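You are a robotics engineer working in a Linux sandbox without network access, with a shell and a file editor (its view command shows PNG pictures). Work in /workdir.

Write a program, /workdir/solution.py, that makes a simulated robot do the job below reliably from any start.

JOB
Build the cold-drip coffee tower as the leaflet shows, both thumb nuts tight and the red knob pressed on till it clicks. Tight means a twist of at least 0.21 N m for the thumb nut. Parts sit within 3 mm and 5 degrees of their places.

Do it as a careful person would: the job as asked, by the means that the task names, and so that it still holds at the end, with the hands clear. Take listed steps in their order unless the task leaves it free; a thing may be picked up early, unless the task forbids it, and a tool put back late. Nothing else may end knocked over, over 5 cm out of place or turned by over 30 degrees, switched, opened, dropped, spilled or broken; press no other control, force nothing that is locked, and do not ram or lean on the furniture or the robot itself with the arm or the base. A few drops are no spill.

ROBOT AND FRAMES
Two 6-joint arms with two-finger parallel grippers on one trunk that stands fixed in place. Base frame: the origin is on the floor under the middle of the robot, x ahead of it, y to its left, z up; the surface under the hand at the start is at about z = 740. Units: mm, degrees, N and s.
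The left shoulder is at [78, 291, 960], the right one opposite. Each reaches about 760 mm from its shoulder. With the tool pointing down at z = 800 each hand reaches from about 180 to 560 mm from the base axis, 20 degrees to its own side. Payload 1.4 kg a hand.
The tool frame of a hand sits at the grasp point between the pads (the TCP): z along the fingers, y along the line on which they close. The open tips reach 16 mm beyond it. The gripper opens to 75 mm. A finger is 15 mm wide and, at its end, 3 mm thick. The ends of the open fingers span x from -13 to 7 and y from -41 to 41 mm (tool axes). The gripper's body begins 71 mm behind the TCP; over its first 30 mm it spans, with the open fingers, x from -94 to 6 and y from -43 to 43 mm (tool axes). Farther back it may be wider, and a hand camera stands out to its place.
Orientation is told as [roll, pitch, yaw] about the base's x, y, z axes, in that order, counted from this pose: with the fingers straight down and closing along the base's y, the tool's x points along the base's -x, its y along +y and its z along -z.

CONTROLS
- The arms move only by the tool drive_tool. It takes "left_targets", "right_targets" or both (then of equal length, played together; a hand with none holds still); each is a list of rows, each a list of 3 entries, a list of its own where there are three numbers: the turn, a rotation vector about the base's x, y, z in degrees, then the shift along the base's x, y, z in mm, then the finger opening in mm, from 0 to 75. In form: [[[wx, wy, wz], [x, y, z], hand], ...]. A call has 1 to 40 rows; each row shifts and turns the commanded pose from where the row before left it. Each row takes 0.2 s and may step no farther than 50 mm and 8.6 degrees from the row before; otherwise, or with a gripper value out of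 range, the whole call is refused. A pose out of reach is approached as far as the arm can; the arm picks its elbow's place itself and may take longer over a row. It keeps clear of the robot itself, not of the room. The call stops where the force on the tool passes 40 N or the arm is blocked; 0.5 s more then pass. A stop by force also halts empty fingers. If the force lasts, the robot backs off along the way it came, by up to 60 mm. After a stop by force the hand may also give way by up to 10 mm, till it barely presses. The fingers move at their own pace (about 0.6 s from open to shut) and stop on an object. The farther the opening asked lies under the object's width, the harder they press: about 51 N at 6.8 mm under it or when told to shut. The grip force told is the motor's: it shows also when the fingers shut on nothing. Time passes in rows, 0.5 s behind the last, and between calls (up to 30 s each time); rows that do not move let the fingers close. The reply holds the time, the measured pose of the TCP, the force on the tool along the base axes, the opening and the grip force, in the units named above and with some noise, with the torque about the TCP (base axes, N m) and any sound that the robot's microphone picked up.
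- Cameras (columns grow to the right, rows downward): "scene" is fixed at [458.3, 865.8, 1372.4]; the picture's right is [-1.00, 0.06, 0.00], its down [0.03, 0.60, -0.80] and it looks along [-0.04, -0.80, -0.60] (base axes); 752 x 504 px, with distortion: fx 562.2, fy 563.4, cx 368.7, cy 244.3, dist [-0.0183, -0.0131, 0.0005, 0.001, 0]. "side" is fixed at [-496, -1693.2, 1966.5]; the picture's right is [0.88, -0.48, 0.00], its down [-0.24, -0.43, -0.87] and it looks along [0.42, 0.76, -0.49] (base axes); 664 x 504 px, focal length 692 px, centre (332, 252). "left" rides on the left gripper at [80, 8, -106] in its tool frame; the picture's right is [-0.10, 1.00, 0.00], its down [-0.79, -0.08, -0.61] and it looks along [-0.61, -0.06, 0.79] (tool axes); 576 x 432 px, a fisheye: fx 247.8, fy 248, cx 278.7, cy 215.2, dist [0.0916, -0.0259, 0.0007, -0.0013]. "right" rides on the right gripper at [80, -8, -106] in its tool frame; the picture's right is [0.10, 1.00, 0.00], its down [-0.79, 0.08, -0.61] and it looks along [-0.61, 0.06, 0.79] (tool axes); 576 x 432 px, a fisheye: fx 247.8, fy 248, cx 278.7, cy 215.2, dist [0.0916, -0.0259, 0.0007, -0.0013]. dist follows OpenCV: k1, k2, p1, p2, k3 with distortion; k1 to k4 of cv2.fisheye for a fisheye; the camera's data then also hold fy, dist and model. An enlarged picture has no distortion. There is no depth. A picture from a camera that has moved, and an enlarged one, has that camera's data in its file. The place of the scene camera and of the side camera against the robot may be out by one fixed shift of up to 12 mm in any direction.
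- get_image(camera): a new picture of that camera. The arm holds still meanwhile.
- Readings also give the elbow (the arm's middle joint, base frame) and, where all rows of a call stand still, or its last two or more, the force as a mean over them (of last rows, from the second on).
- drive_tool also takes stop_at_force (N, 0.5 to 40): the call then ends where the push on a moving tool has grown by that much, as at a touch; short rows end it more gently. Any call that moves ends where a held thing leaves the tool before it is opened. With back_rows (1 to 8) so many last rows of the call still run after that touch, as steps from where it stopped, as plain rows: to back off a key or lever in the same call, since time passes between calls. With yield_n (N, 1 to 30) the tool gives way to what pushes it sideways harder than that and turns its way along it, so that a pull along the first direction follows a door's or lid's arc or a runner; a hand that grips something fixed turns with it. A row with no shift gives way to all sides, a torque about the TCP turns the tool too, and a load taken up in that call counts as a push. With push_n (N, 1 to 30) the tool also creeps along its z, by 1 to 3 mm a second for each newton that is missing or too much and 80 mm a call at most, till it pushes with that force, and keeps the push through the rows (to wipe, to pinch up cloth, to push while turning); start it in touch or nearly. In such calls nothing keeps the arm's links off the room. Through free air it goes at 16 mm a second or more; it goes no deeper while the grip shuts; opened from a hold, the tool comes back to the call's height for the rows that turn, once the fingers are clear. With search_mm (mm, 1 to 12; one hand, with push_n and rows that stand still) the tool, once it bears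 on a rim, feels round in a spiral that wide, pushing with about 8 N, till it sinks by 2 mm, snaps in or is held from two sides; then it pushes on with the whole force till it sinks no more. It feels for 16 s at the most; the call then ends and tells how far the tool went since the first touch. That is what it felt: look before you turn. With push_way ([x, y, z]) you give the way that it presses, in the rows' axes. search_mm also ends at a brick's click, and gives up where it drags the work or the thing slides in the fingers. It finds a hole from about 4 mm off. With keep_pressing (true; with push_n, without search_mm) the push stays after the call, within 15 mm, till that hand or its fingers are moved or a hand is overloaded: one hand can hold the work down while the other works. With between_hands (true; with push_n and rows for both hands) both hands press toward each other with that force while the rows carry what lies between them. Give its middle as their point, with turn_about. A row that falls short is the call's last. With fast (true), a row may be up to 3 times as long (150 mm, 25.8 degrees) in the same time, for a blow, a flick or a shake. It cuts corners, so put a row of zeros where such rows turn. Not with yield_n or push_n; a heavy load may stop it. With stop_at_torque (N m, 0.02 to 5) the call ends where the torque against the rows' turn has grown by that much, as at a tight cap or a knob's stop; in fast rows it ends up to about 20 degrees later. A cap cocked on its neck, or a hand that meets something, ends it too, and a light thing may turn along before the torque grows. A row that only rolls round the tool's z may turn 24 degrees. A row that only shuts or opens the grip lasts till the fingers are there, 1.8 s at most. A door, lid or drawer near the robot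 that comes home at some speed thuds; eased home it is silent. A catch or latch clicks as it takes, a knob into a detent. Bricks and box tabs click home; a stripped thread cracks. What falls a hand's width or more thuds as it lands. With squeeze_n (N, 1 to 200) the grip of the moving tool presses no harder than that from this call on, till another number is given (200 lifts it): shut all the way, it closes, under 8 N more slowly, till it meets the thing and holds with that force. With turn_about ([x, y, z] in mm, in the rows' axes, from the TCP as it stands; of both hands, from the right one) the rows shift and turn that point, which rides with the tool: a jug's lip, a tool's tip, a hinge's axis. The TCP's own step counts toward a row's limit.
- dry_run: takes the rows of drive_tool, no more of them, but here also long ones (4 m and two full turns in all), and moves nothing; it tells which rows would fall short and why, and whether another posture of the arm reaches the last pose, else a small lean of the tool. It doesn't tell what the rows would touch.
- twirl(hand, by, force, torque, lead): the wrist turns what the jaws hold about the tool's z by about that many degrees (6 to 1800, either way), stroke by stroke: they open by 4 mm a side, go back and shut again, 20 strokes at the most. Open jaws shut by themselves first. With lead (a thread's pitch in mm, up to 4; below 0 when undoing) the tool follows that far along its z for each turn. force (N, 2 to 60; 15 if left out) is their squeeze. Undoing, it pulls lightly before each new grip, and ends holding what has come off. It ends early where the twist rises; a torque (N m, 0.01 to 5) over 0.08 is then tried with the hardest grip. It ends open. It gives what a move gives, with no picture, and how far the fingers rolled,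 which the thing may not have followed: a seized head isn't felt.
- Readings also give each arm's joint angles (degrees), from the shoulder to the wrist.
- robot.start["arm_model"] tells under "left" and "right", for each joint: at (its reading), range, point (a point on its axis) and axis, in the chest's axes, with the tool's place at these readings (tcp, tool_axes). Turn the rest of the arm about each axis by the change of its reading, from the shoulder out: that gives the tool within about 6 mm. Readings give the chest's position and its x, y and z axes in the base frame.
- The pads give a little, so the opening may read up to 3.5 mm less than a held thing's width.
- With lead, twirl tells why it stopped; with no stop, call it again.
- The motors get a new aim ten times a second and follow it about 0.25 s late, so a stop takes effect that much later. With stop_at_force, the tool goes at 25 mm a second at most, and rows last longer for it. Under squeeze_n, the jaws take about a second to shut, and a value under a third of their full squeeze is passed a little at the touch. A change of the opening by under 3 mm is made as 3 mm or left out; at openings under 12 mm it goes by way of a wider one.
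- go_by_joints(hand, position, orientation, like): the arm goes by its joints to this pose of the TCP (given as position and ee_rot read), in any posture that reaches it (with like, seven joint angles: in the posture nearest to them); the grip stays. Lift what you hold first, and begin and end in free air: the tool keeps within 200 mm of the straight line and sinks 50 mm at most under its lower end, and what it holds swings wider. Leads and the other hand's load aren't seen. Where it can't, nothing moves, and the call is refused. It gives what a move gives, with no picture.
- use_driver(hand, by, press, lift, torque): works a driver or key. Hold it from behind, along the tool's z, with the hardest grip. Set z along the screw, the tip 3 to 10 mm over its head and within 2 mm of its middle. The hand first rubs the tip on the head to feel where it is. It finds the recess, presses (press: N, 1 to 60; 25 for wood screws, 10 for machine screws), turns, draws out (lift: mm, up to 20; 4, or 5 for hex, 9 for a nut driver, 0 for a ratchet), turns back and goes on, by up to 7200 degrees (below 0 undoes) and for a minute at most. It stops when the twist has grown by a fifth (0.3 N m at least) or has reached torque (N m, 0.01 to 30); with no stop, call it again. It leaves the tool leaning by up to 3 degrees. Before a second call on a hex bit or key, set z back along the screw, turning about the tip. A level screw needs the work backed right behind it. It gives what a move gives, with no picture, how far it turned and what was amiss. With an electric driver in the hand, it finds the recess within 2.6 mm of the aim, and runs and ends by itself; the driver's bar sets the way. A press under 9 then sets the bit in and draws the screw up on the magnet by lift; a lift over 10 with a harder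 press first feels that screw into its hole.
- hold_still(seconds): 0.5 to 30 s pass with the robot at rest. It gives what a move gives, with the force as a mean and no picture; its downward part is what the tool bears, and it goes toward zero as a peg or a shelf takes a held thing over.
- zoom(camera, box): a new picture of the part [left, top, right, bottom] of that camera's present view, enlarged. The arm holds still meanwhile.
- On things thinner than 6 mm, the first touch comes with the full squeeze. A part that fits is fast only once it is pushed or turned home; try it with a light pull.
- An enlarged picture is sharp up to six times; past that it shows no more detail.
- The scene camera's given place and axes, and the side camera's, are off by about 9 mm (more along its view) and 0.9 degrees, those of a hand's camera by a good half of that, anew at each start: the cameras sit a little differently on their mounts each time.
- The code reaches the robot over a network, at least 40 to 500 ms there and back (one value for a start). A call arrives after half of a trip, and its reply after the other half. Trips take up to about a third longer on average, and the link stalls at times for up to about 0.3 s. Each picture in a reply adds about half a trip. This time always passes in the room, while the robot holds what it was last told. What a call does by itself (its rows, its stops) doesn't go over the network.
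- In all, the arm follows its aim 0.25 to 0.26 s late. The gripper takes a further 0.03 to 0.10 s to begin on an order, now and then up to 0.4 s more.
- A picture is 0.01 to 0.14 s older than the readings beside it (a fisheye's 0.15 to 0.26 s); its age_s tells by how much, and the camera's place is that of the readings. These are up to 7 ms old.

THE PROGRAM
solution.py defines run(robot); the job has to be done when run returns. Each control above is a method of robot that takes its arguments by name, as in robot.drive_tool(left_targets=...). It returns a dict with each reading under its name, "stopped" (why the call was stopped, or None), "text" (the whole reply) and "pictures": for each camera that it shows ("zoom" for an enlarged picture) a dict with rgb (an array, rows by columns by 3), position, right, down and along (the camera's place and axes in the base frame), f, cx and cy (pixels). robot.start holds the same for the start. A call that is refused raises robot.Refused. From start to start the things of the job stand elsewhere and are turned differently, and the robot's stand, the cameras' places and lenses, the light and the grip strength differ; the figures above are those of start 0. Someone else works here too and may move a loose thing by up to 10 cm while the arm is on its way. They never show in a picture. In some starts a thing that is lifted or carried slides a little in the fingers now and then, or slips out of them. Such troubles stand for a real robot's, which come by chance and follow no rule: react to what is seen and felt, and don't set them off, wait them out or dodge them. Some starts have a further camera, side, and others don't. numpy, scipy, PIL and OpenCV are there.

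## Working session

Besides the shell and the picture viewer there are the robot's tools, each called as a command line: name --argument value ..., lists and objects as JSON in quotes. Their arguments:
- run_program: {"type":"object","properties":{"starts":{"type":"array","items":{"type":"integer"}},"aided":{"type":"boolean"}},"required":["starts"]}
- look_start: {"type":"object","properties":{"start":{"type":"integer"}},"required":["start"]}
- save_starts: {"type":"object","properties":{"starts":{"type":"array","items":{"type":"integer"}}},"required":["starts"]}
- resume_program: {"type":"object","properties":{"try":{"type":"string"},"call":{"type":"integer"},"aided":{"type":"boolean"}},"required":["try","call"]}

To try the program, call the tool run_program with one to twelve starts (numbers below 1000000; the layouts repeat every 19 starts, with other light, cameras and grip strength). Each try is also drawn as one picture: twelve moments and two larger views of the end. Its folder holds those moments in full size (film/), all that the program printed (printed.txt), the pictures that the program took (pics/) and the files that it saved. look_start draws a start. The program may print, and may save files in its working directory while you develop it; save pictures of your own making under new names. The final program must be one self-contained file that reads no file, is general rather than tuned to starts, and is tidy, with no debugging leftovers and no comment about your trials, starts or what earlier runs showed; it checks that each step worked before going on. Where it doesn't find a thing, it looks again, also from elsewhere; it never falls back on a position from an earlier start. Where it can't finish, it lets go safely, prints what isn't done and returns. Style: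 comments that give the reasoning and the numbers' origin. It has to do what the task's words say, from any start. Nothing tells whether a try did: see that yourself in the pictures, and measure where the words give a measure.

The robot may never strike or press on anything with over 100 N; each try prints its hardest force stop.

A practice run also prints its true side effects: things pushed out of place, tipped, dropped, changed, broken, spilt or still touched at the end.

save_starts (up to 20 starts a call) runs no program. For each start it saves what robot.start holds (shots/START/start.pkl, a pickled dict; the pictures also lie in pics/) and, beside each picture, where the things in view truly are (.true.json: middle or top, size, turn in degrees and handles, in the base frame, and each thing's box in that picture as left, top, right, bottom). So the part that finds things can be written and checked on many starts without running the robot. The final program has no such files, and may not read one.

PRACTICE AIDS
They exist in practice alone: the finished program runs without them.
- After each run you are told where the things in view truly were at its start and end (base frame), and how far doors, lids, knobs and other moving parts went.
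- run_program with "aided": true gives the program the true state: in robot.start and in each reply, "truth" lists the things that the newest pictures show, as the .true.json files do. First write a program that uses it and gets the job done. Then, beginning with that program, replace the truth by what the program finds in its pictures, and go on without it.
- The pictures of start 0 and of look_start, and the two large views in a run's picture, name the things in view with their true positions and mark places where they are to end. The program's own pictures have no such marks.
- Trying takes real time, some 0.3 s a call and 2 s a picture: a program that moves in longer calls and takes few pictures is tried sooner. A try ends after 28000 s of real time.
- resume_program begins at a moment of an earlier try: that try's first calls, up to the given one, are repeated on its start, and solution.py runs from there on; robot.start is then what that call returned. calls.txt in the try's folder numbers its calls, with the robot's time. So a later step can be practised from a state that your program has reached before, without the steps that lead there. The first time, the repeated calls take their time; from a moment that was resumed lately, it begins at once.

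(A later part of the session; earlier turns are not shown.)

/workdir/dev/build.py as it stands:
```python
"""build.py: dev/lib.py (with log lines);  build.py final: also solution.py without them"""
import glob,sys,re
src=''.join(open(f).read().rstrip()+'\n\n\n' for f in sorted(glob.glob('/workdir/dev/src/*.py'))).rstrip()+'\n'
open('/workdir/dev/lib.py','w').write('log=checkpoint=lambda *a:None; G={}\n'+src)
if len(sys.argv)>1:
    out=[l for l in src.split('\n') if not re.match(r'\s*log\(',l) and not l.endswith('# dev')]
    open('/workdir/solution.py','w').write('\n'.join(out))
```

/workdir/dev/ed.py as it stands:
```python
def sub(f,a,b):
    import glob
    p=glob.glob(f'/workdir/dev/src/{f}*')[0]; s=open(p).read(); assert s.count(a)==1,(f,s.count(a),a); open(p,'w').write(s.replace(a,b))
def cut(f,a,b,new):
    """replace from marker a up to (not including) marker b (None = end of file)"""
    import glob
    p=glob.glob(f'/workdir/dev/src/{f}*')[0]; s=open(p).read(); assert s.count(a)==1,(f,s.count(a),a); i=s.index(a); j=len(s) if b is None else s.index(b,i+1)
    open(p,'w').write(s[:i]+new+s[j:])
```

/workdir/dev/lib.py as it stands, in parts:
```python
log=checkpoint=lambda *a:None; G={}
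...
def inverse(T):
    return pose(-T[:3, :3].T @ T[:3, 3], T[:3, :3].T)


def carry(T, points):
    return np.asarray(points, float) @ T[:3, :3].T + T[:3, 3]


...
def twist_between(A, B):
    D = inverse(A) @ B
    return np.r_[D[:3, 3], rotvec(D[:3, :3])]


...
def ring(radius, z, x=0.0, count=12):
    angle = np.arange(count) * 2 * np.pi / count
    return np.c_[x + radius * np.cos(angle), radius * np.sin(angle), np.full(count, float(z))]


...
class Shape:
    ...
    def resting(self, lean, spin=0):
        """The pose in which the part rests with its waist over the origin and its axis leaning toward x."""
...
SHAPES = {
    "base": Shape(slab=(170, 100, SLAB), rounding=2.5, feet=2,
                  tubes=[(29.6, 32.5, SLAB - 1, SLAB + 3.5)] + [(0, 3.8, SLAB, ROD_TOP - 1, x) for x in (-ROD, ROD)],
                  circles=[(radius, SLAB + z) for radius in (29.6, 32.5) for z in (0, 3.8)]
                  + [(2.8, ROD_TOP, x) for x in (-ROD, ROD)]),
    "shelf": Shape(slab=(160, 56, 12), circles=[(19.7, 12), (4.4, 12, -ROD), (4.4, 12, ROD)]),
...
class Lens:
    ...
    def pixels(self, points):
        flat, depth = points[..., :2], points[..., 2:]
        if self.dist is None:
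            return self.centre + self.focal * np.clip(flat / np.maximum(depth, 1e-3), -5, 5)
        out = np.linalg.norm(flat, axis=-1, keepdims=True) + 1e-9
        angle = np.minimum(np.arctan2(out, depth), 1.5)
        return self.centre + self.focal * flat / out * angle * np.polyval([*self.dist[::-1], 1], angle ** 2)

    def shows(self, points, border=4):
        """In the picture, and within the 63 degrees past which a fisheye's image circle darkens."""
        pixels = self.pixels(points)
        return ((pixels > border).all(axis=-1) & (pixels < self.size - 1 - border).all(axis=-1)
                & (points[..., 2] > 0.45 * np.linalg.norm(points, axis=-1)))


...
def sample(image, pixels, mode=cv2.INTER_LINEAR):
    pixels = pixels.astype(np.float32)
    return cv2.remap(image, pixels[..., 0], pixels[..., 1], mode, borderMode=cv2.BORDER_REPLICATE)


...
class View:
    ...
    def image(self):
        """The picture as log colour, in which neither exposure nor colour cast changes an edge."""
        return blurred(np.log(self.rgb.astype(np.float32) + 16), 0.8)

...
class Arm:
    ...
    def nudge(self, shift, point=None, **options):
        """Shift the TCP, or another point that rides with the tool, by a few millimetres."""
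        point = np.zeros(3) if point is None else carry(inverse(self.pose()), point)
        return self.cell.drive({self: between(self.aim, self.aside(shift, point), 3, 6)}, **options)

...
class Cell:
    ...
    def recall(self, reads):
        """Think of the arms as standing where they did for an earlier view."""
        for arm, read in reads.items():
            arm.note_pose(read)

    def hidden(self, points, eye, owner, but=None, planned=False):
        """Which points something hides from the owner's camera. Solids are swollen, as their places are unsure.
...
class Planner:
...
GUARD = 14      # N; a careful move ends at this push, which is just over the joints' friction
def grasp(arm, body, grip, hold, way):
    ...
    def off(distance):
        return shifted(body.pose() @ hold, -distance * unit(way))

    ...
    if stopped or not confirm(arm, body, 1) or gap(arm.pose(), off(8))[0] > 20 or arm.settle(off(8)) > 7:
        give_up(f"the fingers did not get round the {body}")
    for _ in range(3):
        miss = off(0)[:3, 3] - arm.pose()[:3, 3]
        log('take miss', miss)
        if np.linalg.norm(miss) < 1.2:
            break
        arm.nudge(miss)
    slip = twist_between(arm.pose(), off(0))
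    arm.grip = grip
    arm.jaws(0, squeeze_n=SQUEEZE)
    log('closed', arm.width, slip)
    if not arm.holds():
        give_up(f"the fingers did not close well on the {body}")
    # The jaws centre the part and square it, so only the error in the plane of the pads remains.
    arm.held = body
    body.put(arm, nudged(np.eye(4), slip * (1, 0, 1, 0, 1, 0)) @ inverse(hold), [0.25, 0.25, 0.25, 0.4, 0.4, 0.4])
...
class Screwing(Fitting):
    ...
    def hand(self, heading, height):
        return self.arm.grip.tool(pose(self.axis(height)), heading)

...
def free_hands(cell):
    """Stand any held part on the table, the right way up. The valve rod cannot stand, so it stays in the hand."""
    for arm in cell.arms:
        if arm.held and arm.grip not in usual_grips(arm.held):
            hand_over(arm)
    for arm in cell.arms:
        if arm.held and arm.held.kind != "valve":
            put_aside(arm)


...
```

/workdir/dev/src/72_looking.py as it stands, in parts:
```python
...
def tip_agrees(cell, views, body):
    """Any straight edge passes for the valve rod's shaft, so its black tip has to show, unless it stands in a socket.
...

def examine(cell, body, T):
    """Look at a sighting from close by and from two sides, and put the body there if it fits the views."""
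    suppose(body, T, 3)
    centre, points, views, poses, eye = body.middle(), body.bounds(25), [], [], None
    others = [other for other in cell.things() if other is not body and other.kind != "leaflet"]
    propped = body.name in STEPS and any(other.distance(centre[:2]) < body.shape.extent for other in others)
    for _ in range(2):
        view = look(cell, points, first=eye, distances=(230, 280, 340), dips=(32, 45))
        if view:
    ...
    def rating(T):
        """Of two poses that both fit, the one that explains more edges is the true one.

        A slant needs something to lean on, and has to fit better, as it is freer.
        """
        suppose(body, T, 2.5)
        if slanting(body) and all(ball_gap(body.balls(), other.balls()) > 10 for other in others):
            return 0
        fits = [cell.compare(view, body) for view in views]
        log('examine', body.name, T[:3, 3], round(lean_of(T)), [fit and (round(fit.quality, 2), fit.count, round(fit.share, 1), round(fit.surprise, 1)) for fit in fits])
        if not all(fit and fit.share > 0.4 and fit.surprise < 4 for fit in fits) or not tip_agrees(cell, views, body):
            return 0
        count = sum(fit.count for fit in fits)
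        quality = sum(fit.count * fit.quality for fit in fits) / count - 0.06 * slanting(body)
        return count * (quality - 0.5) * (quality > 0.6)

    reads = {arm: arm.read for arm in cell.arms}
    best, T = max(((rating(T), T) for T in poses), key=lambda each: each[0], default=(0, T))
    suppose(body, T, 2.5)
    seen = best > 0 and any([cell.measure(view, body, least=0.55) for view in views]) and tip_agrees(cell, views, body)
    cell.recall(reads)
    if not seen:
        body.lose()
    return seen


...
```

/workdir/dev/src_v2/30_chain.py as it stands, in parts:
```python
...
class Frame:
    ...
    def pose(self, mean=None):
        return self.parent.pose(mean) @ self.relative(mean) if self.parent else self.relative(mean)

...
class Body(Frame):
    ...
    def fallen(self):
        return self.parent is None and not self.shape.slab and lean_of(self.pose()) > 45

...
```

```bash
cd /workdir/dev; cp src_v2/72_looking.py src/72_looking.py; cat > /tmp/e.py <<'E'
from ed import *
sub('72_looking','''def examine(cell, body, T):''','''def tip_agrees(cell, views, body, may_hide):
    """Any straight edge passes for the valve rod's shaft, so its black tip has to show as well.

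    In log brightness the tip is about 1 darker than the shaft, and less so where that lies in shadow.
    """
    if body.kind != "valve":
        return True
    marks, contrasts = carry(body.pose(), np.array([ring(2.5, z) for z in (3, 8, 30, 45, 60, 75, 90)])), []
    for view in views:
        cell.recall(view.reads)
        camera = view.camera.pose()
        seen = carry(inverse(camera), marks)
        if (view.lens.shows(seen[0]) & ~cell.hidden(marks[0], camera[:3, 3], view.camera.parent, body)).mean() > 0.5:
            darkest = sample(view.image(), view.lens.pixels(seen)).mean(axis=2).min(axis=1)
            contrasts.append(np.median(darkest[2:]) - darkest[:2].min())
    log('tip', np.round(contrasts, 2))
    return min(contrasts) > 0.15 and max(contrasts) > 0.5 if contrasts else may_hide


def examine(cell, body, T):''')
sub('72_looking','''            return 0
        count = sum(''','''            return 0
        if not tip_agrees(cell, views, body, may_hide=not body.fallen()):       # an upright rod is in a socket
            return 0
        count = sum(''')
sub('72_looking','''for view in views])
    cell.recall(reads)''','''for view in views])
    seen = seen and tip_agrees(cell, views, body, may_hide=True)
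    cell.recall(reads)''')
sub('75_hands','''    slip = twist_between(''','''    if grip.tip < 2:        # a camera may miss the height of a lying rod by its whole thickness, so feel for the top
        arm.nudge((0, 0, -10), stop_at_force=GUARD)
        log('felt', (arm.pose() - off(0))[:3, 3], arm.force)
    slip = twist_between(''')
sub('80_tower','''the right way up. The valve rod cannot stand, so it stays in the hand."""''','''the right way up. The valve rod topples easily, so it stays in the hand."""''')
E
PYTHONPATH=. python3 /tmp/e.py; cd ..; python3 dev/build.py; cd dev; PYTHONPATH=.:$PYTHONPATH python3 - <<'E'
from c0 import *
class B: pass
for k,sh in lib.SHAPES.items():
    if k in lib.GRIPS:
        for lean in sh.leans:
            if lean and not sh.slab:
                w=sh.waist; print(k,lean,round(max(carry(sh.resting(lean),(0,0,w.middle))[2]-7,1),2),end='; ')
E
sed -n 1,30p src/70_plan.py; grep -n "def doubt" -A12 src/30_chain.py
```

```text
long 90 2.0; short 90 2.0; carafe 55 38.59; carafe 72 31.84; carafe 90 21.1; carafe 180 27.5; cup 52 36.45; cup 70 26.78; cup 90 21.4; cup 180 13.0; reservoir 58 32.24; reservoir 74 27.36; reservoir 90 21.4; reservoir 180 20.0; mesh 125.5 13.41; mesh 180 19.0; disc 90 21.0; disc 180 1; collar 90 21.0; collar 180 1; lid 90 21.0; lid 180 1; nut 90 7.0; nut 180 1; valve 90 1; knob 90 5.0; knob 180 1; # ---------------------------------------------------------------------------
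# Choosing arm and grip
# ---------------------------------------------------------------------------

class Grip(collections.namedtuple("Grip", "tilt tip pad width offset turn", defaults=((0, 0), None))):
    """A way to hold a standing part between level jaws. The hand leans along with a part that leans.

    The fingertips are tip mm over its foot and the pad point (tool axes) is on its axis, or
    offset from it along and across the heading. A turn ties the heading to the part's own.
    """

    def tool(self, part, heading):
        R = attitude(heading, self.tilt)
        place = rot((0, 0, heading)) @ (*self.offset, 0) - R @ self.pad
        place[2] = self.tip - min(R[2] @ (6, 0, 16), R[2] @ (-5, 0, 16))
        return part @ upright(0, 0, -yaw_of(part), 0) @ pose(place, R)

    def lifted(self, T, height):
        """The tool pose T, so much higher.

        A hand that leans back rises along its fingers, away from the robot; one with slanting jaws along its pads.
        """
        if self.tilt < 0 and T[2, 2] < -0.8:
            return shifted(T, height * T[:3, 2] / T[2, 2])
        return shifted(T, height * unit((0, 0, 1) - T[:3, 1] * T[2, 1] * (abs(T[2, 1]) > 0.1)))

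    def headings(self, part):
        if self.turn is None:
            return np.arange(-135, 136, 15)
        return wrapped(yaw_of(part) + self.turn + np.array([0, 180]))
181:    def doubt(self, shift, turn, rise=0.0, tip=0.0):
182-        """The thing may have slid or turned on what it rests on; or it may rest higher, or tipped."""
183-        spread = np.kron(np.eye(2), self.pose()[:3, :3].T) * (shift, shift, rise, tip, tip, turn)
184-        self.belief.cov[np.ix_(self.slot, self.slot)] += spread @ spread.T
185-
186:    def doubt_grip(self, shift, turn):
187-        """The thing may have slid in the plane of the pads that hold it, or swung between them."""
188-        hand = inverse(self.relative())
189-        along, across, deep = hand[:3, :3].T
190-        swing = np.r_[np.cross(carry(hand, self.parent.grip.pad), np.radians(across)), across]
191-        for twist in (np.r_[shift * along, 0, 0, 0], np.r_[shift * deep, 0, 0, 0], turn * swing):
192-            self.belief.cov[np.ix_(self.slot, self.slot)] += np.outer(twist, twist)
193-
194-    def bounds(self, margin):
195-        """Points round the thing, for a camera to frame."""
196-        heights = (-margin, self.shape.height + margin)
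197-        if self.shape.slab:
198-            x, y = np.divide(self.shape.slab[:2], 2) + margin
```

```bash
cd /workdir/dev; cat > /tmp/e.py <<'E'
from ed import *
sub('75_hands','''    if grip.tip < 2:        # a camera may miss the height of a lying rod by its whole thickness, so feel for the top
''','''    # One camera may miss the height of a lying valve rod by its whole thickness, so the fingers feel for the top.
    if body.kind == "valve" and grip.tip < 2:
''')
E
PYTHONPATH=. python3 /tmp/e.py; cd ..; python3 dev/build.py; cp dev/sol_drop3.py solution.py
```

```text
(no output)
```

run_program --starts '[110,112,115,116,117,118]' --aided true

```text
start 110: the program ran to its end; ended at 388 s after 180 calls; force stops 0; side effects: cd needle is still touched; picture: runs/056_start110/film.png
truly, at the start (base frame, mm): dripper base middle [365.0, 100.0, 852.0], turned -98.0 degrees; long spacer middle [492.0, 425.0, 800.0], turned -90.0 degrees; short spacer middle [492.0, 325.0, 785.0], turned -90.0 degrees; walnut shelf middle [327.0, 282.0, 746.0], turned 148.0 degrees; long spacer middle [492.0, 375.0, 800.0], turned -90.0 degrees; short spacer middle [492.0, 275.0, 785.0], turned -90.0 degrees; walnut shelf middle [647.0, 215.0, 746.0], turned -69.0 degrees; coffee carafe middle [211.0, -25.0, 777.0], turned 166.0 degrees; filter cup middle [306.0, -63.0, 773.0], turned 146.0 degrees; mesh filter middle [496.0, 133.0, 754.0], turned 102.0 degrees; shower disc middle [367.0, -160.0, 748.0], turned 0.0 degrees; seat collar middle [418.0, -257.0, 748.0], turned -78.0 degrees; water reservoir middle [441.0, -72.0, 779.0], turned -15.0 degrees; valve rod middle [492.0, 225.0, 799.0], turned -90.0 degrees; reservoir lid middle [285.0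, -310.0, 748.0], turned 64.0 degrees; thumb nut middle [232.0, 57.0, 747.0], turned 166.0 degrees
truly, at the end (base frame, mm): dripper base middle [365.0, 100.0, 852.0], turned -98.0 degrees; long spacer middle [492.0, 425.0, 800.0], turned -90.0 degrees; short spacer middle [492.0, 325.0, 785.0], turned -90.0 degrees; walnut shelf middle [327.0, 282.0, 746.0], turned 148.0 degrees; long spacer middle [492.0, 375.0, 800.0], turned -90.0 degrees; short spacer middle [492.0, 275.0, 785.0], turned -90.0 degrees; walnut shelf middle [647.0, 215.0, 746.0], turned -69.0 degrees; coffee carafe middle [211.0, -25.0, 777.0], turned 166.0 degrees; filter cup middle [296.0, -56.0, 773.0], turned 131.0 degrees; mesh filter middle [496.0, 133.0, 754.0], turned 102.0 degrees; shower disc middle [368.0, -162.0, 748.0], turned 0.0 degrees; seat collar middle [418.0, -257.0, 748.0], turned -78.0 degrees; water reservoir middle [441.0, -72.0, 779.0], turned -15.0 degrees; valve rod middle [436.0, -206.0, 871.0], turned -143.0 degrees; reservoir lid middle [285.0, -310.0, 748.0], turned 64.0 degrees; thumb nut middle [232.0, 57.0, 747.0], turned 166.0 degrees

start 112: the program ran to its end; ended at 365 s after 178 calls; force stops 0; side effects: cd needle is still touched; cd base is still touched; picture: runs/056_start112/film.png
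truly, at the start (base frame, mm): dripper base middle [437.0, -130.0, 852.0], turned -90.0 degrees; long spacer middle [544.0, 189.0, 800.0], turned -72.0 degrees; short spacer middle [574.0, 94.0, 785.0], turned -72.0 degrees; walnut shelf middle [424.0, 92.0, 746.0], turned -93.0 degrees; long spacer middle [559.0, 141.0, 800.0], turned -72.0 degrees; short spacer middle [590.0, 46.0, 785.0], turned -72.0 degrees; walnut shelf middle [295.0, 130.0, 746.0], turned 112.0 degrees; coffee carafe middle [535.0, -364.0, 777.0], turned -19.0 degrees; filter cup middle [543.0, -183.0, 773.0], turned -26.0 degrees; mesh filter middle [629.0, -76.0, 754.0], turned 5.0 degrees; shower disc middle [453.0, -419.0, 748.0], turned -98.0 degrees; seat collar middle [435.0, -531.0, 748.0], turned 101.0 degrees; water reservoir middle [336.0, -253.0, 779.0], turned 1.0 degrees; valve rod middle [605.0, -1.0, 799.0], turned -72.0 degrees; reservoir lid middle [332.0, -377.0, 748.0], turned 24.0 degrees; thumb nut middle [288.0, -98.0, 747.0], turned 127.0 degrees
truly, at the end (base frame, mm): dripper base middle [588.0, -116.0, 852.0], turned -65.0 degrees; long spacer middle [545.0, 192.0, 800.0], turned -67.0 degrees; short spacer middle [584.0, 99.0, 785.0], turned -67.0 degrees; walnut shelf middle [424.0, 92.0, 746.0], turned -92.0 degrees; long spacer middle [565.0, 146.0, 800.0], turned -67.0 degrees; short spacer middle [603.0, 54.0, 785.0], turned -67.0 degrees; walnut shelf middle [295.0, 130.0, 746.0], turned 112.0 degrees; coffee carafe middle [535.0, -364.0, 777.0], turned -19.0 degrees; filter cup middle [758.0, -140.0, 768.0], turned -28.0 degrees; mesh filter middle [662.0, -51.0, 754.0], turned 30.0 degrees; shower disc middle [453.0, -419.0, 748.0], turned -98.0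 degrees; seat collar middle [435.0, -531.0, 748.0], turned 101.0 degrees; water reservoir middle [336.0, -253.0, 779.0], turned 1.0 degrees; valve rod middle [541.0, -28.0, 869.0], turned 10.0 degrees; reservoir lid middle [332.0, -377.0, 748.0], turned 24.0 degrees; thumb nut middle [288.0, -98.0, 747.0], turned 127.0 degrees

start 115: the program ran to its end; ended at 224 s after 123 calls; force stops 0; side effects: cd needle is still touched; picture: runs/056_start115/film.png
truly, at the start (base frame, mm): dripper base middle [388.0, -67.0, 852.0], turned 94.0 degrees; long spacer middle [688.0, 201.0, 800.0], turned -106.0 degrees; short spacer middle [660.0, 105.0, 785.0], turned -106.0 degrees; walnut shelf middle [485.0, 146.0, 746.0], turned -89.0 degrees; long spacer middle [674.0, 153.0, 800.0], turned -106.0 degrees; short spacer middle [646.0, 57.0, 785.0], turned -106.0 degrees; walnut shelf middle [359.0, 214.0, 746.0], turned -94.0 degrees; coffee carafe middle [522.0, -110.0, 777.0], turned 167.0 degrees; filter cup middle [535.0, -292.0, 773.0], turned -86.0 degrees; mesh filter middle [490.0, -208.0, 754.0], turned 55.0 degrees; shower disc middle [271.0, -357.0, 748.0], turned 27.0 degrees; seat collar middle [391.0, -324.0, 748.0], turned 128.0 degrees; water reservoir middle [501.0, -464.0, 779.0], turned 177.0 degrees; valve rod middle [632.0, 9.0, 799.0], turned -106.0 degrees; reservoir lid middle [390.0, -225.0, 748.0], turned 79.0 degrees; thumb nut middle [288.0, -19.0, 747.0], turned -8.0 degrees
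truly, at the end (base frame, mm): dripper base middle [388.0, -67.0, 852.0], turned 94.0 degrees; long spacer middle [688.0, 201.0, 800.0], turned -106.0 degrees; short spacer middle [660.0, 105.0, 785.0], turned -106.0 degrees; walnut shelf middle [488.0, 146.0, 746.0], turned -90.0 degrees; long spacer middle [674.0, 153.0, 800.0], turned -106.0 degrees; short spacer middle [647.0, 57.0, 785.0], turned -106.0 degrees; walnut shelf middle [359.0, 214.0, 746.0], turned -94.0 degrees; coffee carafe middle [522.0, -110.0, 777.0], turned 167.0 degrees; filter cup middle [535.0, -292.0, 773.0], turned -86.0 degrees; mesh filter middle [490.0, -208.0, 754.0], turned 55.0 degrees; shower disc middle [271.0, -357.0, 748.0], turned 27.0 degrees; seat collar middle [391.0, -324.0, 748.0], turned 128.0 degrees; water reservoir middle [501.0, -464.0, 779.0], turned 177.0 degrees; valve rod middle [517.0, 36.0, 1053.0], turned 96.0 degrees; reservoir lid middle [390.0, -225.0, 748.0], turned 79.0 degrees; thumb nut middle [288.0, -19.0, 747.0], turned -8.0 degrees

start 116: the program ran to its end; ended at 394 s after 181 calls; force stops 0; side effects: cd needle is still touched; picture: runs/056_start116/film.png
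truly, at the start (base frame, mm): dripper base middle [395.0, 35.0, 852.0], turned -51.0 degrees; long spacer middle [497.0, 379.0, 800.0], turned -94.0 degrees; short spacer middle [491.0, 279.0, 785.0], turned -94.0 degrees; walnut shelf middle [402.0, 236.0, 746.0], turned -91.0 degrees; long spacer middle [494.0, 329.0, 800.0], turned -94.0 degrees; short spacer middle [488.0, 229.0, 785.0], turned -94.0 degrees; walnut shelf middle [240.0, 265.0, 746.0], turned 65.0 degrees; coffee carafe middle [560.0, -16.0, 777.0], turned 155.0 degrees; filter cup middle [466.0, -162.0, 773.0], turned -111.0 degrees; mesh filter middle [370.0, -267.0, 754.0], turned 126.0 degrees; shower disc middle [269.0, -316.0, 748.0], turned -86.0 degrees; seat collar middle [453.0, -246.0, 748.0], turned -99.0 degrees; water reservoir middle [424.0, -401.0, 779.0], turned 89.0 degrees; valve rod middle [484.0, 179.0, 799.0], turned -94.0 degrees; reservoir lid middle [278.0, -140.0, 748.0], turned -154.0 degrees; thumb nut middle [566.0, 161.0, 747.0], turned -114.0 degrees
truly, at the end (base frame, mm): dripper base middle [395.0, 35.0, 852.0], turned -51.0 degrees; long spacer middle [497.0, 379.0, 800.0], turned -94.0 degrees; short spacer middle [491.0, 279.0, 785.0], turned -94.0 degrees; walnut shelf middle [402.0, 236.0, 746.0], turned -91.0 degrees; long spacer middle [494.0, 329.0, 800.0], turned -94.0 degrees; short spacer middle [487.0, 228.0, 785.0], turned -95.0 degrees; walnut shelf middle [240.0, 265.0, 746.0], turned 65.0 degrees; coffee carafe middle [560.0, -16.0, 777.0], turned 155.0 degrees; filter cup middle [466.0, -162.0, 773.0], turned -111.0 degrees; mesh filter middle [370.0, -267.0, 754.0], turned 126.0 degrees; shower disc middle [269.0, -316.0, 748.0],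 turned -86.0 degrees; seat collar middle [453.0, -246.0, 748.0], turned -99.0 degrees; water reservoir middle [424.0, -401.0, 779.0], turned 89.0 degrees; valve rod middle [420.0, -255.0, 881.0], turned 22.0 degrees; reservoir lid middle [278.0, -140.0, 748.0], turned -154.0 degrees; thumb nut middle [566.0, 161.0, 747.0], turned -114.0 degrees

start 117: the program ran to its end; ended at 268 s after 124 calls; force stops 0; side effects: none; picture: runs/056_start117/film.png
truly, at the start (base frame, mm): dripper base middle [457.0, -13.0, 852.0], turned -141.0 degrees; long spacer middle [539.0, 344.0, 800.0], turned -85.0 degrees; short spacer middle [548.0, 244.0, 785.0], turned -85.0 degrees; walnut shelf middle [429.0, 205.0, 746.0], turned -89.0 degrees; long spacer middle [543.0, 294.0, 800.0], turned -85.0 degrees; short spacer middle [553.0, 194.0, 785.0], turned -85.0 degrees; walnut shelf middle [329.0, 180.0, 746.0], turned -78.0 degrees; coffee carafe middle [661.0, -37.0, 777.0], turned 98.0 degrees; filter cup middle [286.0, -162.0, 773.0], turned 16.0 degrees; mesh filter middle [410.0, -328.0, 754.0], turned 124.0 degrees; shower disc middle [446.0, -227.0, 748.0], turned -89.0 degrees; seat collar middle [497.0, -477.0, 748.0], turned 137.0 degrees; water reservoir middle [505.0, -371.0, 779.0], turned -70.0 degrees; valve rod middle [557.0, 144.0, 799.0], turned -85.0 degrees; reservoir lid middle [336.0, -427.0, 748.0], turned -134.0 degrees; thumb nut middle [283.0, 19.0, 747.0], turned -13.0 degrees
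truly, at the end (base frame, mm): dripper base middle [457.0, -13.0, 852.0], turned -141.0 degrees; long spacer middle [539.0, 344.0, 800.0], turned -85.0 degrees; short spacer middle [548.0, 244.0, 785.0], turned -85.0 degrees; walnut shelf middle [436.0, 233.0, 746.0], turned -90.0 degrees; long spacer middle [543.0, 294.0, 800.0], turned -85.0 degrees; short spacer middle [553.0, 194.0, 785.0], turned -85.0 degrees; walnut shelf middle [337.0, 236.0, 746.0], turned -90.0 degrees; coffee carafe middle [661.0, -37.0, 777.0], turned 98.0 degrees; filter cup middle [286.0, -162.0, 773.0], turned 16.0 degrees; mesh filter middle [410.0, -328.0, 754.0], turned 124.0 degrees; shower disc middle [446.0, -227.0, 748.0], turned -89.0 degrees; seat collar middle [497.0, -477.0, 748.0], turned 137.0 degrees; water reservoir middle [505.0, -371.0, 779.0], turned -70.0 degrees; valve rod middle [383.0, 36.0, 744.0], turned -37.0 degrees; reservoir lid middle [336.0, -427.0, 748.0], turned -134.0 degrees; thumb nut middle [477.0, -138.0, 747.0], turned -57.0 degrees

start 118: the program ran to its end; ended at 563 s after 207 calls; force stops 0; side effects: none; picture: runs/056_start118/film.png
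truly, at the start (base frame, mm): dripper base middle [358.0, 4.0, 852.0], turned 1.0 degrees; long spacer middle [567.0, 247.0, 800.0], turned -95.0 degrees; short spacer middle [557.0, 147.0, 785.0], turned -95.0 degrees; walnut shelf middle [467.0, 232.0, 746.0], turned -86.0 degrees; long spacer middle [562.0, 197.0, 800.0], turned -95.0 degrees; short spacer middle [553.0, 97.0, 785.0], turned -95.0 degrees; walnut shelf middle [378.0, 160.0, 746.0], turned -92.0 degrees; coffee carafe middle [524.0, -50.0, 777.0], turned 125.0 degrees; filter cup middle [527.0, -322.0, 773.0], turned -176.0 degrees; mesh filter middle [506.0, -208.0, 754.0], turned -150.0 degrees; shower disc middle [273.0, -305.0, 748.0], turned 152.0 degrees; seat collar middle [379.0, -455.0, 748.0], turned 61.0 degrees; water reservoir middle [430.0, -342.0, 779.0], turned 136.0 degrees; valve rod middle [548.0, 48.0, 799.0], turned -95.0 degrees; reservoir lid middle [316.0, -105.0, 748.0], turned -98.0 degrees; thumb nut middle [243.0, 326.0, 747.0], turned 110.0 degrees
truly, at the end (base frame, mm): dripper base middle [358.0, 4.0, 852.0], turned 1.0 degrees; long spacer middle [567.0, 247.0, 800.0], turned -95.0 degrees; short spacer middle [557.0, 147.0, 785.0], turned -95.0 degrees; walnut shelf middle [467.0, 232.0, 746.0], turned -86.0 degrees; long spacer middle [562.0, 197.0, 800.0], turned -95.0 degrees; short spacer middle [553.0, 97.0, 785.0], turned -95.0 degrees; walnut shelf middle [378.0, 159.0, 746.0], turned -92.0 degrees; coffee carafe middle [524.0, -50.0, 777.0], turned 125.0 degrees; filter cup middle [527.0, -322.0, 773.0], turned -176.0 degrees; mesh filter middle [506.0, -208.0, 754.0], turned -150.0 degrees; shower disc middle [273.0, -305.0, 748.0], turned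 152.0 degrees; seat collar middle [379.0, -455.0, 748.0], turned 61.0 degrees; water reservoir middle [430.0, -342.0, 779.0], turned 136.0 degrees; valve rod middle [416.0, 280.0, 752.0], turned 73.0 degrees; reservoir lid middle [316.0, -105.0, 748.0], turned -98.0 degrees; thumb nut middle [243.0, 326.0, 747.0], turned 110.0 degrees
```

```bash
cd /workdir; for s in 110 112 115 116 117 118; do echo "== $s"; grep -E "TROUBLE|DONE|dropping|found|sighting|SLIP|STOPPED|pick up|felt|closed|relocate" runs/056_start$s/log.txt | sed -e 's/ base \[.*//' | cut -c1-150; done
```

```text
== 110
[52 t80 r179] closed 6.8 [ 0.56 -0.26 -0.08 -0.15 -0.72 -0.03]
[54 t87 r190] dropping [348.84  99.99 933.24] 5.291807250346263
[58 t94 r202] sighting valve [364.01 134.05 761.8 ] 90 0.37
[62 t106 r229] found valve [409.82 123.29 759.25] 98 truth [([404.0, 121.0, 764.0], -95.0, 97)]
[62 t106 r231] pick up valve 0 (Grip(tilt=5, tip=1, pad=(1.5, 0, 12), width=7.6, offset=(0, 0), turn=0), -3.8566361872155426)
[75 t135 r263] STOPPED drive_tool stopped in row 5 (left hand): the force on the tool changed by as much as was asked; the commanded pose now lies on 
[75 t135 r263] felt [-0.78 -0.65 -0.72] [3.6 0.1 5.1]
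[76 t137 r266] closed 6.8 [-0.68  0.71 -0.77  0.54 -1.62 -0.17]
[94 t177 r334] closed 6.9 [ 0.22 -0.03 -0.71  0.42 -0.07  0.05]
[97 t182 r345] DONE valve [483.93   3.13 898.61] ['right'] truth [([481.0, 4.0, 897.0], 178.0, 35)]
[99 t192 r361] dropping [421.58  87.33 945.77] 11.807943892808815
[104 t210 r383] sighting valve [423.33  91.28 743.8 ] 90 0.69
[108 t223 r404] found valve [468.28  74.5  745.4 ] 90 truth [([467.0, 70.0, 744.0], -111.0, 90)]
[108 t223 r410] pick up valve 0 (Grip(tilt=32, tip=1, pad=(1.5, 0, 12), width=7.6, offset=(0, 0), turn=0), -21.234604350975047)
[118 t246 r431] felt [-0.01  0.62 -6.62] [-6.05  3.43 11.76]
[119 t249 r434] closed 6.4 [-3.51 -0.55 -5.63  0.6  -1.63  0.06]
[136 t284 r485] closed 6.8 [ 0.33  0.42 -0.09 -0.15 -0.12  0.27]
[139 t289 r492] DONE valve [521.32 -85.74 860.03] ['right'] truth [([519.0, -87.0, 854.0], -175.0, 76)]
[140 t296 r500] dropping [ 393.1  -126.21  845.75] 3.927606201604424
[145 t310 r515] sighting valve [ 294.47 -104.78  743.8 ] 90 0.58
[149 t322 r532] found valve [ 341.71 -118.47  745.19] 89 truth [([339.0, -122.0, 744.0], 74.0, 90)]
[149 t322 r533] pick up valve 0 (Grip(tilt=5, tip=1, pad=(1.5, 0, 12), width=7.6, offset=(0, 0), turn=0), -15.296615209334504)
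[160 t343 r554] STOPPED drive_tool stopped in row 5 (right hand): the force on the tool changed by as much as was asked; the commanded pose now lies o
[160 t343 r554] felt [-0.02  0.91 -1.87] [1.2 0.  4.9]
[161 t345 r556] closed 6.8 [-0.29 -0.9  -1.85 -0.76 -2.79  0.16]
[177 t382 r606] closed 6.9 [-0.35 -0.68  0.2  -0.13 -0.07  0.16]
[180 t388 r613] DONE valve [ 435.08 -206.3   870.77] ['left'] truth [([436.0, -206.0, 871.0], -143.0, 69)]
== 112
[51 t74 r176] closed 6.6 [-0.36  0.58  0.02 -0.05 -0.32  0.06]
[53 t83 r192] dropping [ 372.22 -231.26  938.76] 1.390627181789614
[58 t99 r214] sighting valve [ 377.79 -240.24  761.8 ] 90 0.47
[62 t112 r239] sighting valve [ 398.79 -216.24  761.8 ] 90 0.42
[66 t126 r260] found valve [ 422.1  -199.64  760.97] 92 truth [([421.0, -199.0, 762.0], -40.0, 90)]
[66 t126 r263] pick up valve 35 (Grip(tilt=32, tip=1, pad=(1.5, 0, 12), width=7.6, offset=(0, 0), turn=0), 51.75245302084966)
[77 t148 r287] felt [-2.41  0.65 -9.88] [-1.31 -0.16  0.63]
[78 t150 r290] closed 7.3 [-5.31  4.08 -7.68  1.42 -1.05 -1.28]
[95 t185 r353] closed 6.9 [ 0.24  0.9  -0.36  1.15 -0.5  -0.04]
[98 t190 r362] DONE valve [412.06 187.71 864.64] ['left'] truth [([414.0, 187.0, 860.0], 12.0, 57)]
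[100 t204 r385] dropping [467.53  58.96 912.11] 8.08368402435775
[104 t211 r397] sighting valve [458.38  53.86 755.75] 90 0.54
[108 t221 r413] found valve [413.54  40.94 758.81] 88 truth [([412.0, 37.0, 756.0], -74.0, 90)]
[108 t221 r414] relocate valve [460.57  52.68] [500.  60.] 0.0 17.131532208479552 left (Grip(tilt=55, tip=77, pad=(-1, 0, 7), width=8, offset=(0, 0), 
[116 t237 r431] closed 6.9 [ 0.15  0.55  0.12 -0.53  0.03 -1.43]
[125 t255 r460] DONE valve [496.43  55.74 788.5 ] [] truth [([506.0, 54.0, 789.0], 31.0, 0)]
[138 t273 r479] closed 6.9 [-1.49 -0.55  0.3   0.12 -0.73 -0.14]
[140 t279 r487] dropping [360.26 184.78 873.22] 11.325616718881394
[144 t286 r495] sighting valve [368.22 192.17 743.8 ] 90 0.73
[148 t297 r510] found valve [412.51 207.95 746.62] 89 truth [([413.0, 203.0, 744.0], 109.0, 90)]
[148 t297 r519] pick up valve 0 (Grip(tilt=5, tip=1, pad=(1.5, 0, 12), width=7.6, offset=(0, 0), turn=0), 19.79149621301434)
[156 t321 r544] felt [-0.88  0.34 -4.7 ] [-0.97  1.31 14.01]
[157 t323 r547] closed 6.6 [-1.03 -0.47 -4.66  1.54 -1.58 -0.63]
[175 t359 r598] closed 6.9 [-2.45 -1.31 -1.68  0.66 -0.32 -0.08]
[178 t364 r606] DONE valve [541.59 -23.04 868.51] ['right'] truth [([541.0, -28.0, 869.0], 10.0, 33)]
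== 115
[44 t59 r143] TROUBLE valve drop the valve has been moved truth [([632.0, 9.0, 799.0], -106.0, 0)]
[57 t77 r171] closed 3.2 [ 0.69 -0.17 -0.86 -0.08  0.02  0.1 ]
[59 t83 r182] dropping [467.36  94.18 940.26] 13.48077735685031
[63 t91 r194] sighting valve [425.72 203.36 743.8 ] 90 0.66
[67 t100 r212] found valve [422.26 128.84 760.92] 64 truth [([441.0, 151.0, 744.0], 9.0, 90)]
[67 t100 r213] relocate valve [447.43  93.17] [400.  80.] 0.0 22.554279743590325 right (Grip(tilt=55, tip=77, pad=(-1, 0, 7), width=8, offset=(0, 0), 
[79 t129 r243] closed 0.0 [ 0.55 -0.57 -0.12  0.13  0.04 -0.11]
[81 t132 r246] TROUBLE valve the fingers did not close well on the valve truth [([441.0, 151.0, 744.0], 9.0, 90)]
[84 t145 r262] sighting valve [432.08 101.54 743.8 ] 90 0.72
[88 t154 r279] found valve [433.85 140.42 746.02] 90 truth [([441.0, 151.0, 744.0], 9.0, 90)]
[88 t154 r281] pick up valve 0 (Grip(tilt=-10, tip=1, pad=(1.5, 0, 12), width=7.6, offset=(0, 0), turn=0), -80.57357400352737)
[102 t177 r306] felt [-1.49  1.53 -1.83] [-1.68 -8.76 33.99]
[103 t179 r309] closed 6.7 [-1.27  1.47 -2.03 -1.18 -3.59 -1.34]
[113 t200 r352] TROUBLE valve the valve is not where it was truth [([440.0, 120.0, 1060.0], 146.0, 76)]
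[123 t224 r396] TROUBLE valve the valve is not where it was truth [([517.0, 36.0, 1053.0], 96.0, 96)]
[123 t224 r396] TROUBLE valve GIVEN UP truth [([517.0, 36.0, 1053.0], 96.0, 96)]
== 116
[50 t74 r201] closed 6.8 [ 0.61  0.23 -0.62 -0.03 -0.6   0.73]
[52 t81 r211] dropping [ 367.48  228.66 1019.91] 2.8925659717391827
[56 t88 r223] sighting valve [379.36 133.71 743.8 ] 90 0.31
[60 t98 r238] sighting valve [404.87 238.37 743.8 ] 90 0.3
[64 t112 r256] found valve [457.97 238.84 755.99] 92 truth [([445.0, 238.0, 755.0], -86.0, 92)]
[64 t112 r261] pick up valve 0 (Grip(tilt=42, tip=1, pad=(1.5, 0, 12), width=7.6, offset=(0, 0), turn=0), 5.913103387793456)
[72 t132 r281] felt [ 1.99 -0.54 -8.92] [-1.13  0.01  0.61]
[73 t134 r283] closed 6.7 [-4.03  0.88 -8.17  0.29 -1.54 -0.17]
[89 t170 r340] closed 6.8 [ 0.42 -1.38 -0.14 -0.87 -0.29  0.32]
[92 t175 r350] DONE valve [ 354.59 -172.46  855.46] ['right'] truth [([347.0, -174.0, 854.0], 180.0, 96)]
[93 t182 r356] dropping [ 343.09 -246.62  902.13] 2.8669466656336895
[98 t198 r374] sighting valve [ 247.04 -270.83  743.8 ] 90 0.63
[102 t212 r392] found valve [ 282.93 -263.95  745.27] 89 truth [([283.0, -264.0, 744.0], 108.0, 90)]
[102 t212 r394] pick up valve 0 (Grip(tilt=-10, tip=1, pad=(1.5, 0, 12), width=7.6, offset=(0, 0), turn=0), 17.539812384130556)
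[111 t233 r411] STOPPED drive_tool stopped in row 4 (right hand): the force on the tool changed by as much as was asked; the commanded pose now lies o
[111 t233 r411] felt [ 0.23 -0.42 -0.97] [3.2 1.7 4.9]
[112 t235 r412] closed 6.7 [ 0.31  0.48 -0.92  0.45 -2.2  -0.47]
[121 t257 r447] TROUBLE valve the valve has been moved truth [([349.0, 255.0, 873.0], -148.0, 91)]
[138 t300 r509] closed 6.7 [-0.25  0.26 -0.27 -0.16  0.7   0.  ]
[141 t305 r516] DONE valve [553.82  16.47 955.69] ['left'] truth [([542.0, 13.0, 957.0], -115.0, 78)]
[142 t311 r521] dropping [545.47 122.6  985.9 ] 11.47423641268738
[147 t324 r531] sighting valve [553.33 111.03 743.8 ] 90 0.65
[151 t334 r542] found valve [572.44  66.42 745.32] 90 truth [([567.0, 64.0, 744.0], 23.0, 90)]
[151 t334 r544] pick up valve 0 (Grip(tilt=32, tip=1, pad=(1.5, 0, 12), width=7.6, offset=(0, 0), turn=0), -67.44288642446122)
[160 t351 r556] felt [-0.94 -0.45 -6.11] [-6.03  3.67  9.2 ]
[161 t353 r558] closed 6.7 [-3.1   0.97 -5.28 -0.53 -0.9   1.21]
[178 t389 r600] closed 6.8 [ 0.62  0.55  0.05 -0.85 -0.82  0.21]
[181 t394 r608] DONE valve [ 423.99 -255.05  884.57] ['right'] truth [([420.0, -255.0, 881.0], 22.0, 77)]
== 117
[52 t96 r305] closed 6.8 [-0.35  0.27 -0.94 -0.01 -0.58  0.24]
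[54 t103 r315] dropping [349.43  -3.83 845.25] 12.688898138443568
[59 t120 r337] sighting valve [358.13   1.58 743.8 ] 90 0.78
[64 t139 r360] found valve [393.57  37.82 735.01] 98 truth [([383.0, 36.0, 744.0], -37.0, 90)]
[64 t139 r362] relocate shelf 1 [434.36 209.74] [440. 240.] 90.0 14.224878929295512 left (Grip(tilt=20, tip=2.5, pad=(1.5, 0, 12), width=62, offset=(0
[74 t164 r387] closed 59.8 [ 0.89 -0.47 -0.33  0.41 -0.77 -0.04]
[81 t177 r410] STOPPED drive_tool stopped in row 6 (left hand): the force on the tool changed by as much as was asked; the commanded pose now lies on 
[84 t181 r419] relocate nut 1 [288.44  21.63] [ 480. -140.] 0.0 18.84447329400499 right (Grip(tilt=20, tip=4.5, pad=(1.5, 0, 12), width=28, offset=(0,
[94 t207 r446] closed 26.4 [ 0.07 -0.04  0.15 -0.06 -0.69 -0.47]
[100 t223 r473] STOPPED drive_tool stopped in row 5 (right hand): the force on the tool changed by as much as was asked; the commanded pose now lies o
[103 t227 r478] relocate shelf 2 [333.38 183.97] [340. 240.] 90.0 14.346332130256917 left (Grip(tilt=5, tip=2.5, pad=(1.5, 0, 12), width=56, offset=(0
[115 t251 r502] closed 55.2 [-0.63  0.63 -0.69 -1.23 -0.92  0.06]
[121 t263 r518] STOPPED drive_tool stopped in row 6 (left hand): the force on the tool changed by as much as was asked; the commanded pose now lies on
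[124 t267 r523] TROUBLE valve the valve is out of reach truth [([383.0, 36.0, 744.0], -37.0, 90)]
[124 t267 r524] TROUBLE valve the valve is out of reach truth [([383.0, 36.0, 744.0], -37.0, 90)]
[124 t267 r525] TROUBLE valve the valve is out of reach truth [([383.0, 36.0, 744.0], -37.0, 90)]
[124 t267 r525] TROUBLE valve GIVEN UP truth [([383.0, 36.0, 744.0], -37.0, 90)]
== 118
[51 t76 r230] closed 6.6 [-0.61 -0.14  0.82 -0.17 -0.57  0.15]
[53 t82 r240] dropping [513.53 265.18 892.56] 9.604008311776868
[57 t90 r251] sighting valve [365.52 310.7  743.8 ] 90 0.61
[61 t101 r268] sighting valve [484.81 248.45 755.75] 90 0.43
[65 t112 r285] sighting valve [651.22 389.71 740.  ] 0 0.22
[71 t128 r304] sighting valve [627.22 389.71 740.  ] 0 0.25
[77 t143 r322] sighting valve [343.3 322.  743.8] 90 0.46
[83 t160 r344] sighting valve [791.87 318.53 743.8 ] 90 0.22
[89 t175 r359] sighting valve [397.83  65.04 743.8 ] 90 0.28
[93 t188 r377] sighting valve [430.83  65.04 743.8 ] 90 0.25
[93 t188 r377] TROUBLE valve test limit truth [([416.0, 280.0, 752.0], 73.0, 100)]
[95 t195 r386] sighting valve [368.25  59.06 743.8 ] 90 0.27
[99 t206 r403] sighting valve [286.88 -85.13 761.8 ] 90 0.25
[107 t239 r437] sighting valve [349.35  56.   743.8 ] 90 0.23
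[111 t248 r452] found valve [410.19  28.35 801.77] 30 truth [([416.0, 280.0, 752.0], 73.0, 100)]
[111 t248 r452] DONE valve [410.19  28.35 801.77] [] truth [([416.0, 280.0, 752.0], 73.0, 100)]
[116 t261 r462] TROUBLE valve drop the valve is not where it was truth [([416.0, 280.0, 752.0], 73.0, 100)]
[118 t266 r467] sighting valve [366.35  59.76 743.8 ] 90 0.29
[122 t277 r483] sighting valve [381.98 -39.63 761.8 ] 90 0.27
[126 t294 r503] sighting valve [293.94   8.7  758.  ] 0 0.24
[132 t316 r525] sighting valve [396.35  56.76 743.8 ] 90 0.36
[136 t327 r539] sighting valve [290.94  59.7  740.  ] 0 0.2
[142 t346 r559] sighting valve [431.4   57.06 743.8 ] 90 0.35
[149 t371 r587] sighting valve [304.66 -40.1  761.8 ] 90 0.34
[153 t382 r602] sighting valve [343.76 -49.   761.8 ] 90 0.29
[153 t382 r602] TROUBLE valve test limit truth [([416.0, 280.0, 752.0], 73.0, 100)]
[155 t388 r609] sighting valve [325.09 -82.3  761.8 ] 90 0.23
[159 t400 r624] sighting valve [268.41  49.96 743.8 ] 90 0.23
[167 t434 r653] sighting valve [306.  -46.5 761.8] 90 0.33
[171 t444 r665] sighting valve [282.5 -94.5 740. ] 0 0.14
[175 t455 r677] sighting valve [213.5 -76.5 740. ] 0 0.13
[184 t486 r707] sighting valve [282.66  57.9  743.8 ] 90 0.41
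[188 t497 r720] sighting valve [321.66  57.9  743.8 ] 90 0.39
[195 t523 r745] sighting valve [401.8   47.78 761.8 ] 90 0.32
[195 t523 r745] TROUBLE valve test limit truth [([416.0, 280.0, 752.0], 73.0, 100)]
[198 t535 r755] sighting valve [365.92  57.46 743.8 ] 90 0.37
[202 t546 r769] found valve [317.92  62.17 759.31] 104 truth [([416.0, 280.0, 752.0], 73.0, 100)]
[202 t546 r772] pick up valve 0 (Grip(tilt=-22, tip=1, pad=(1.5, 0, 12), width=7.6, offset=(0, 0), turn=0), 15.894826117754576)
[207 t562 r783] TROUBLE valve the valve is not where it was truth [([416.0, 280.0, 752.0], 73.0, 100)]
[207 t562 r783] TROUBLE valve GIVEN UP truth [([416.0, 280.0, 752.0], 73.0, 100)]
```

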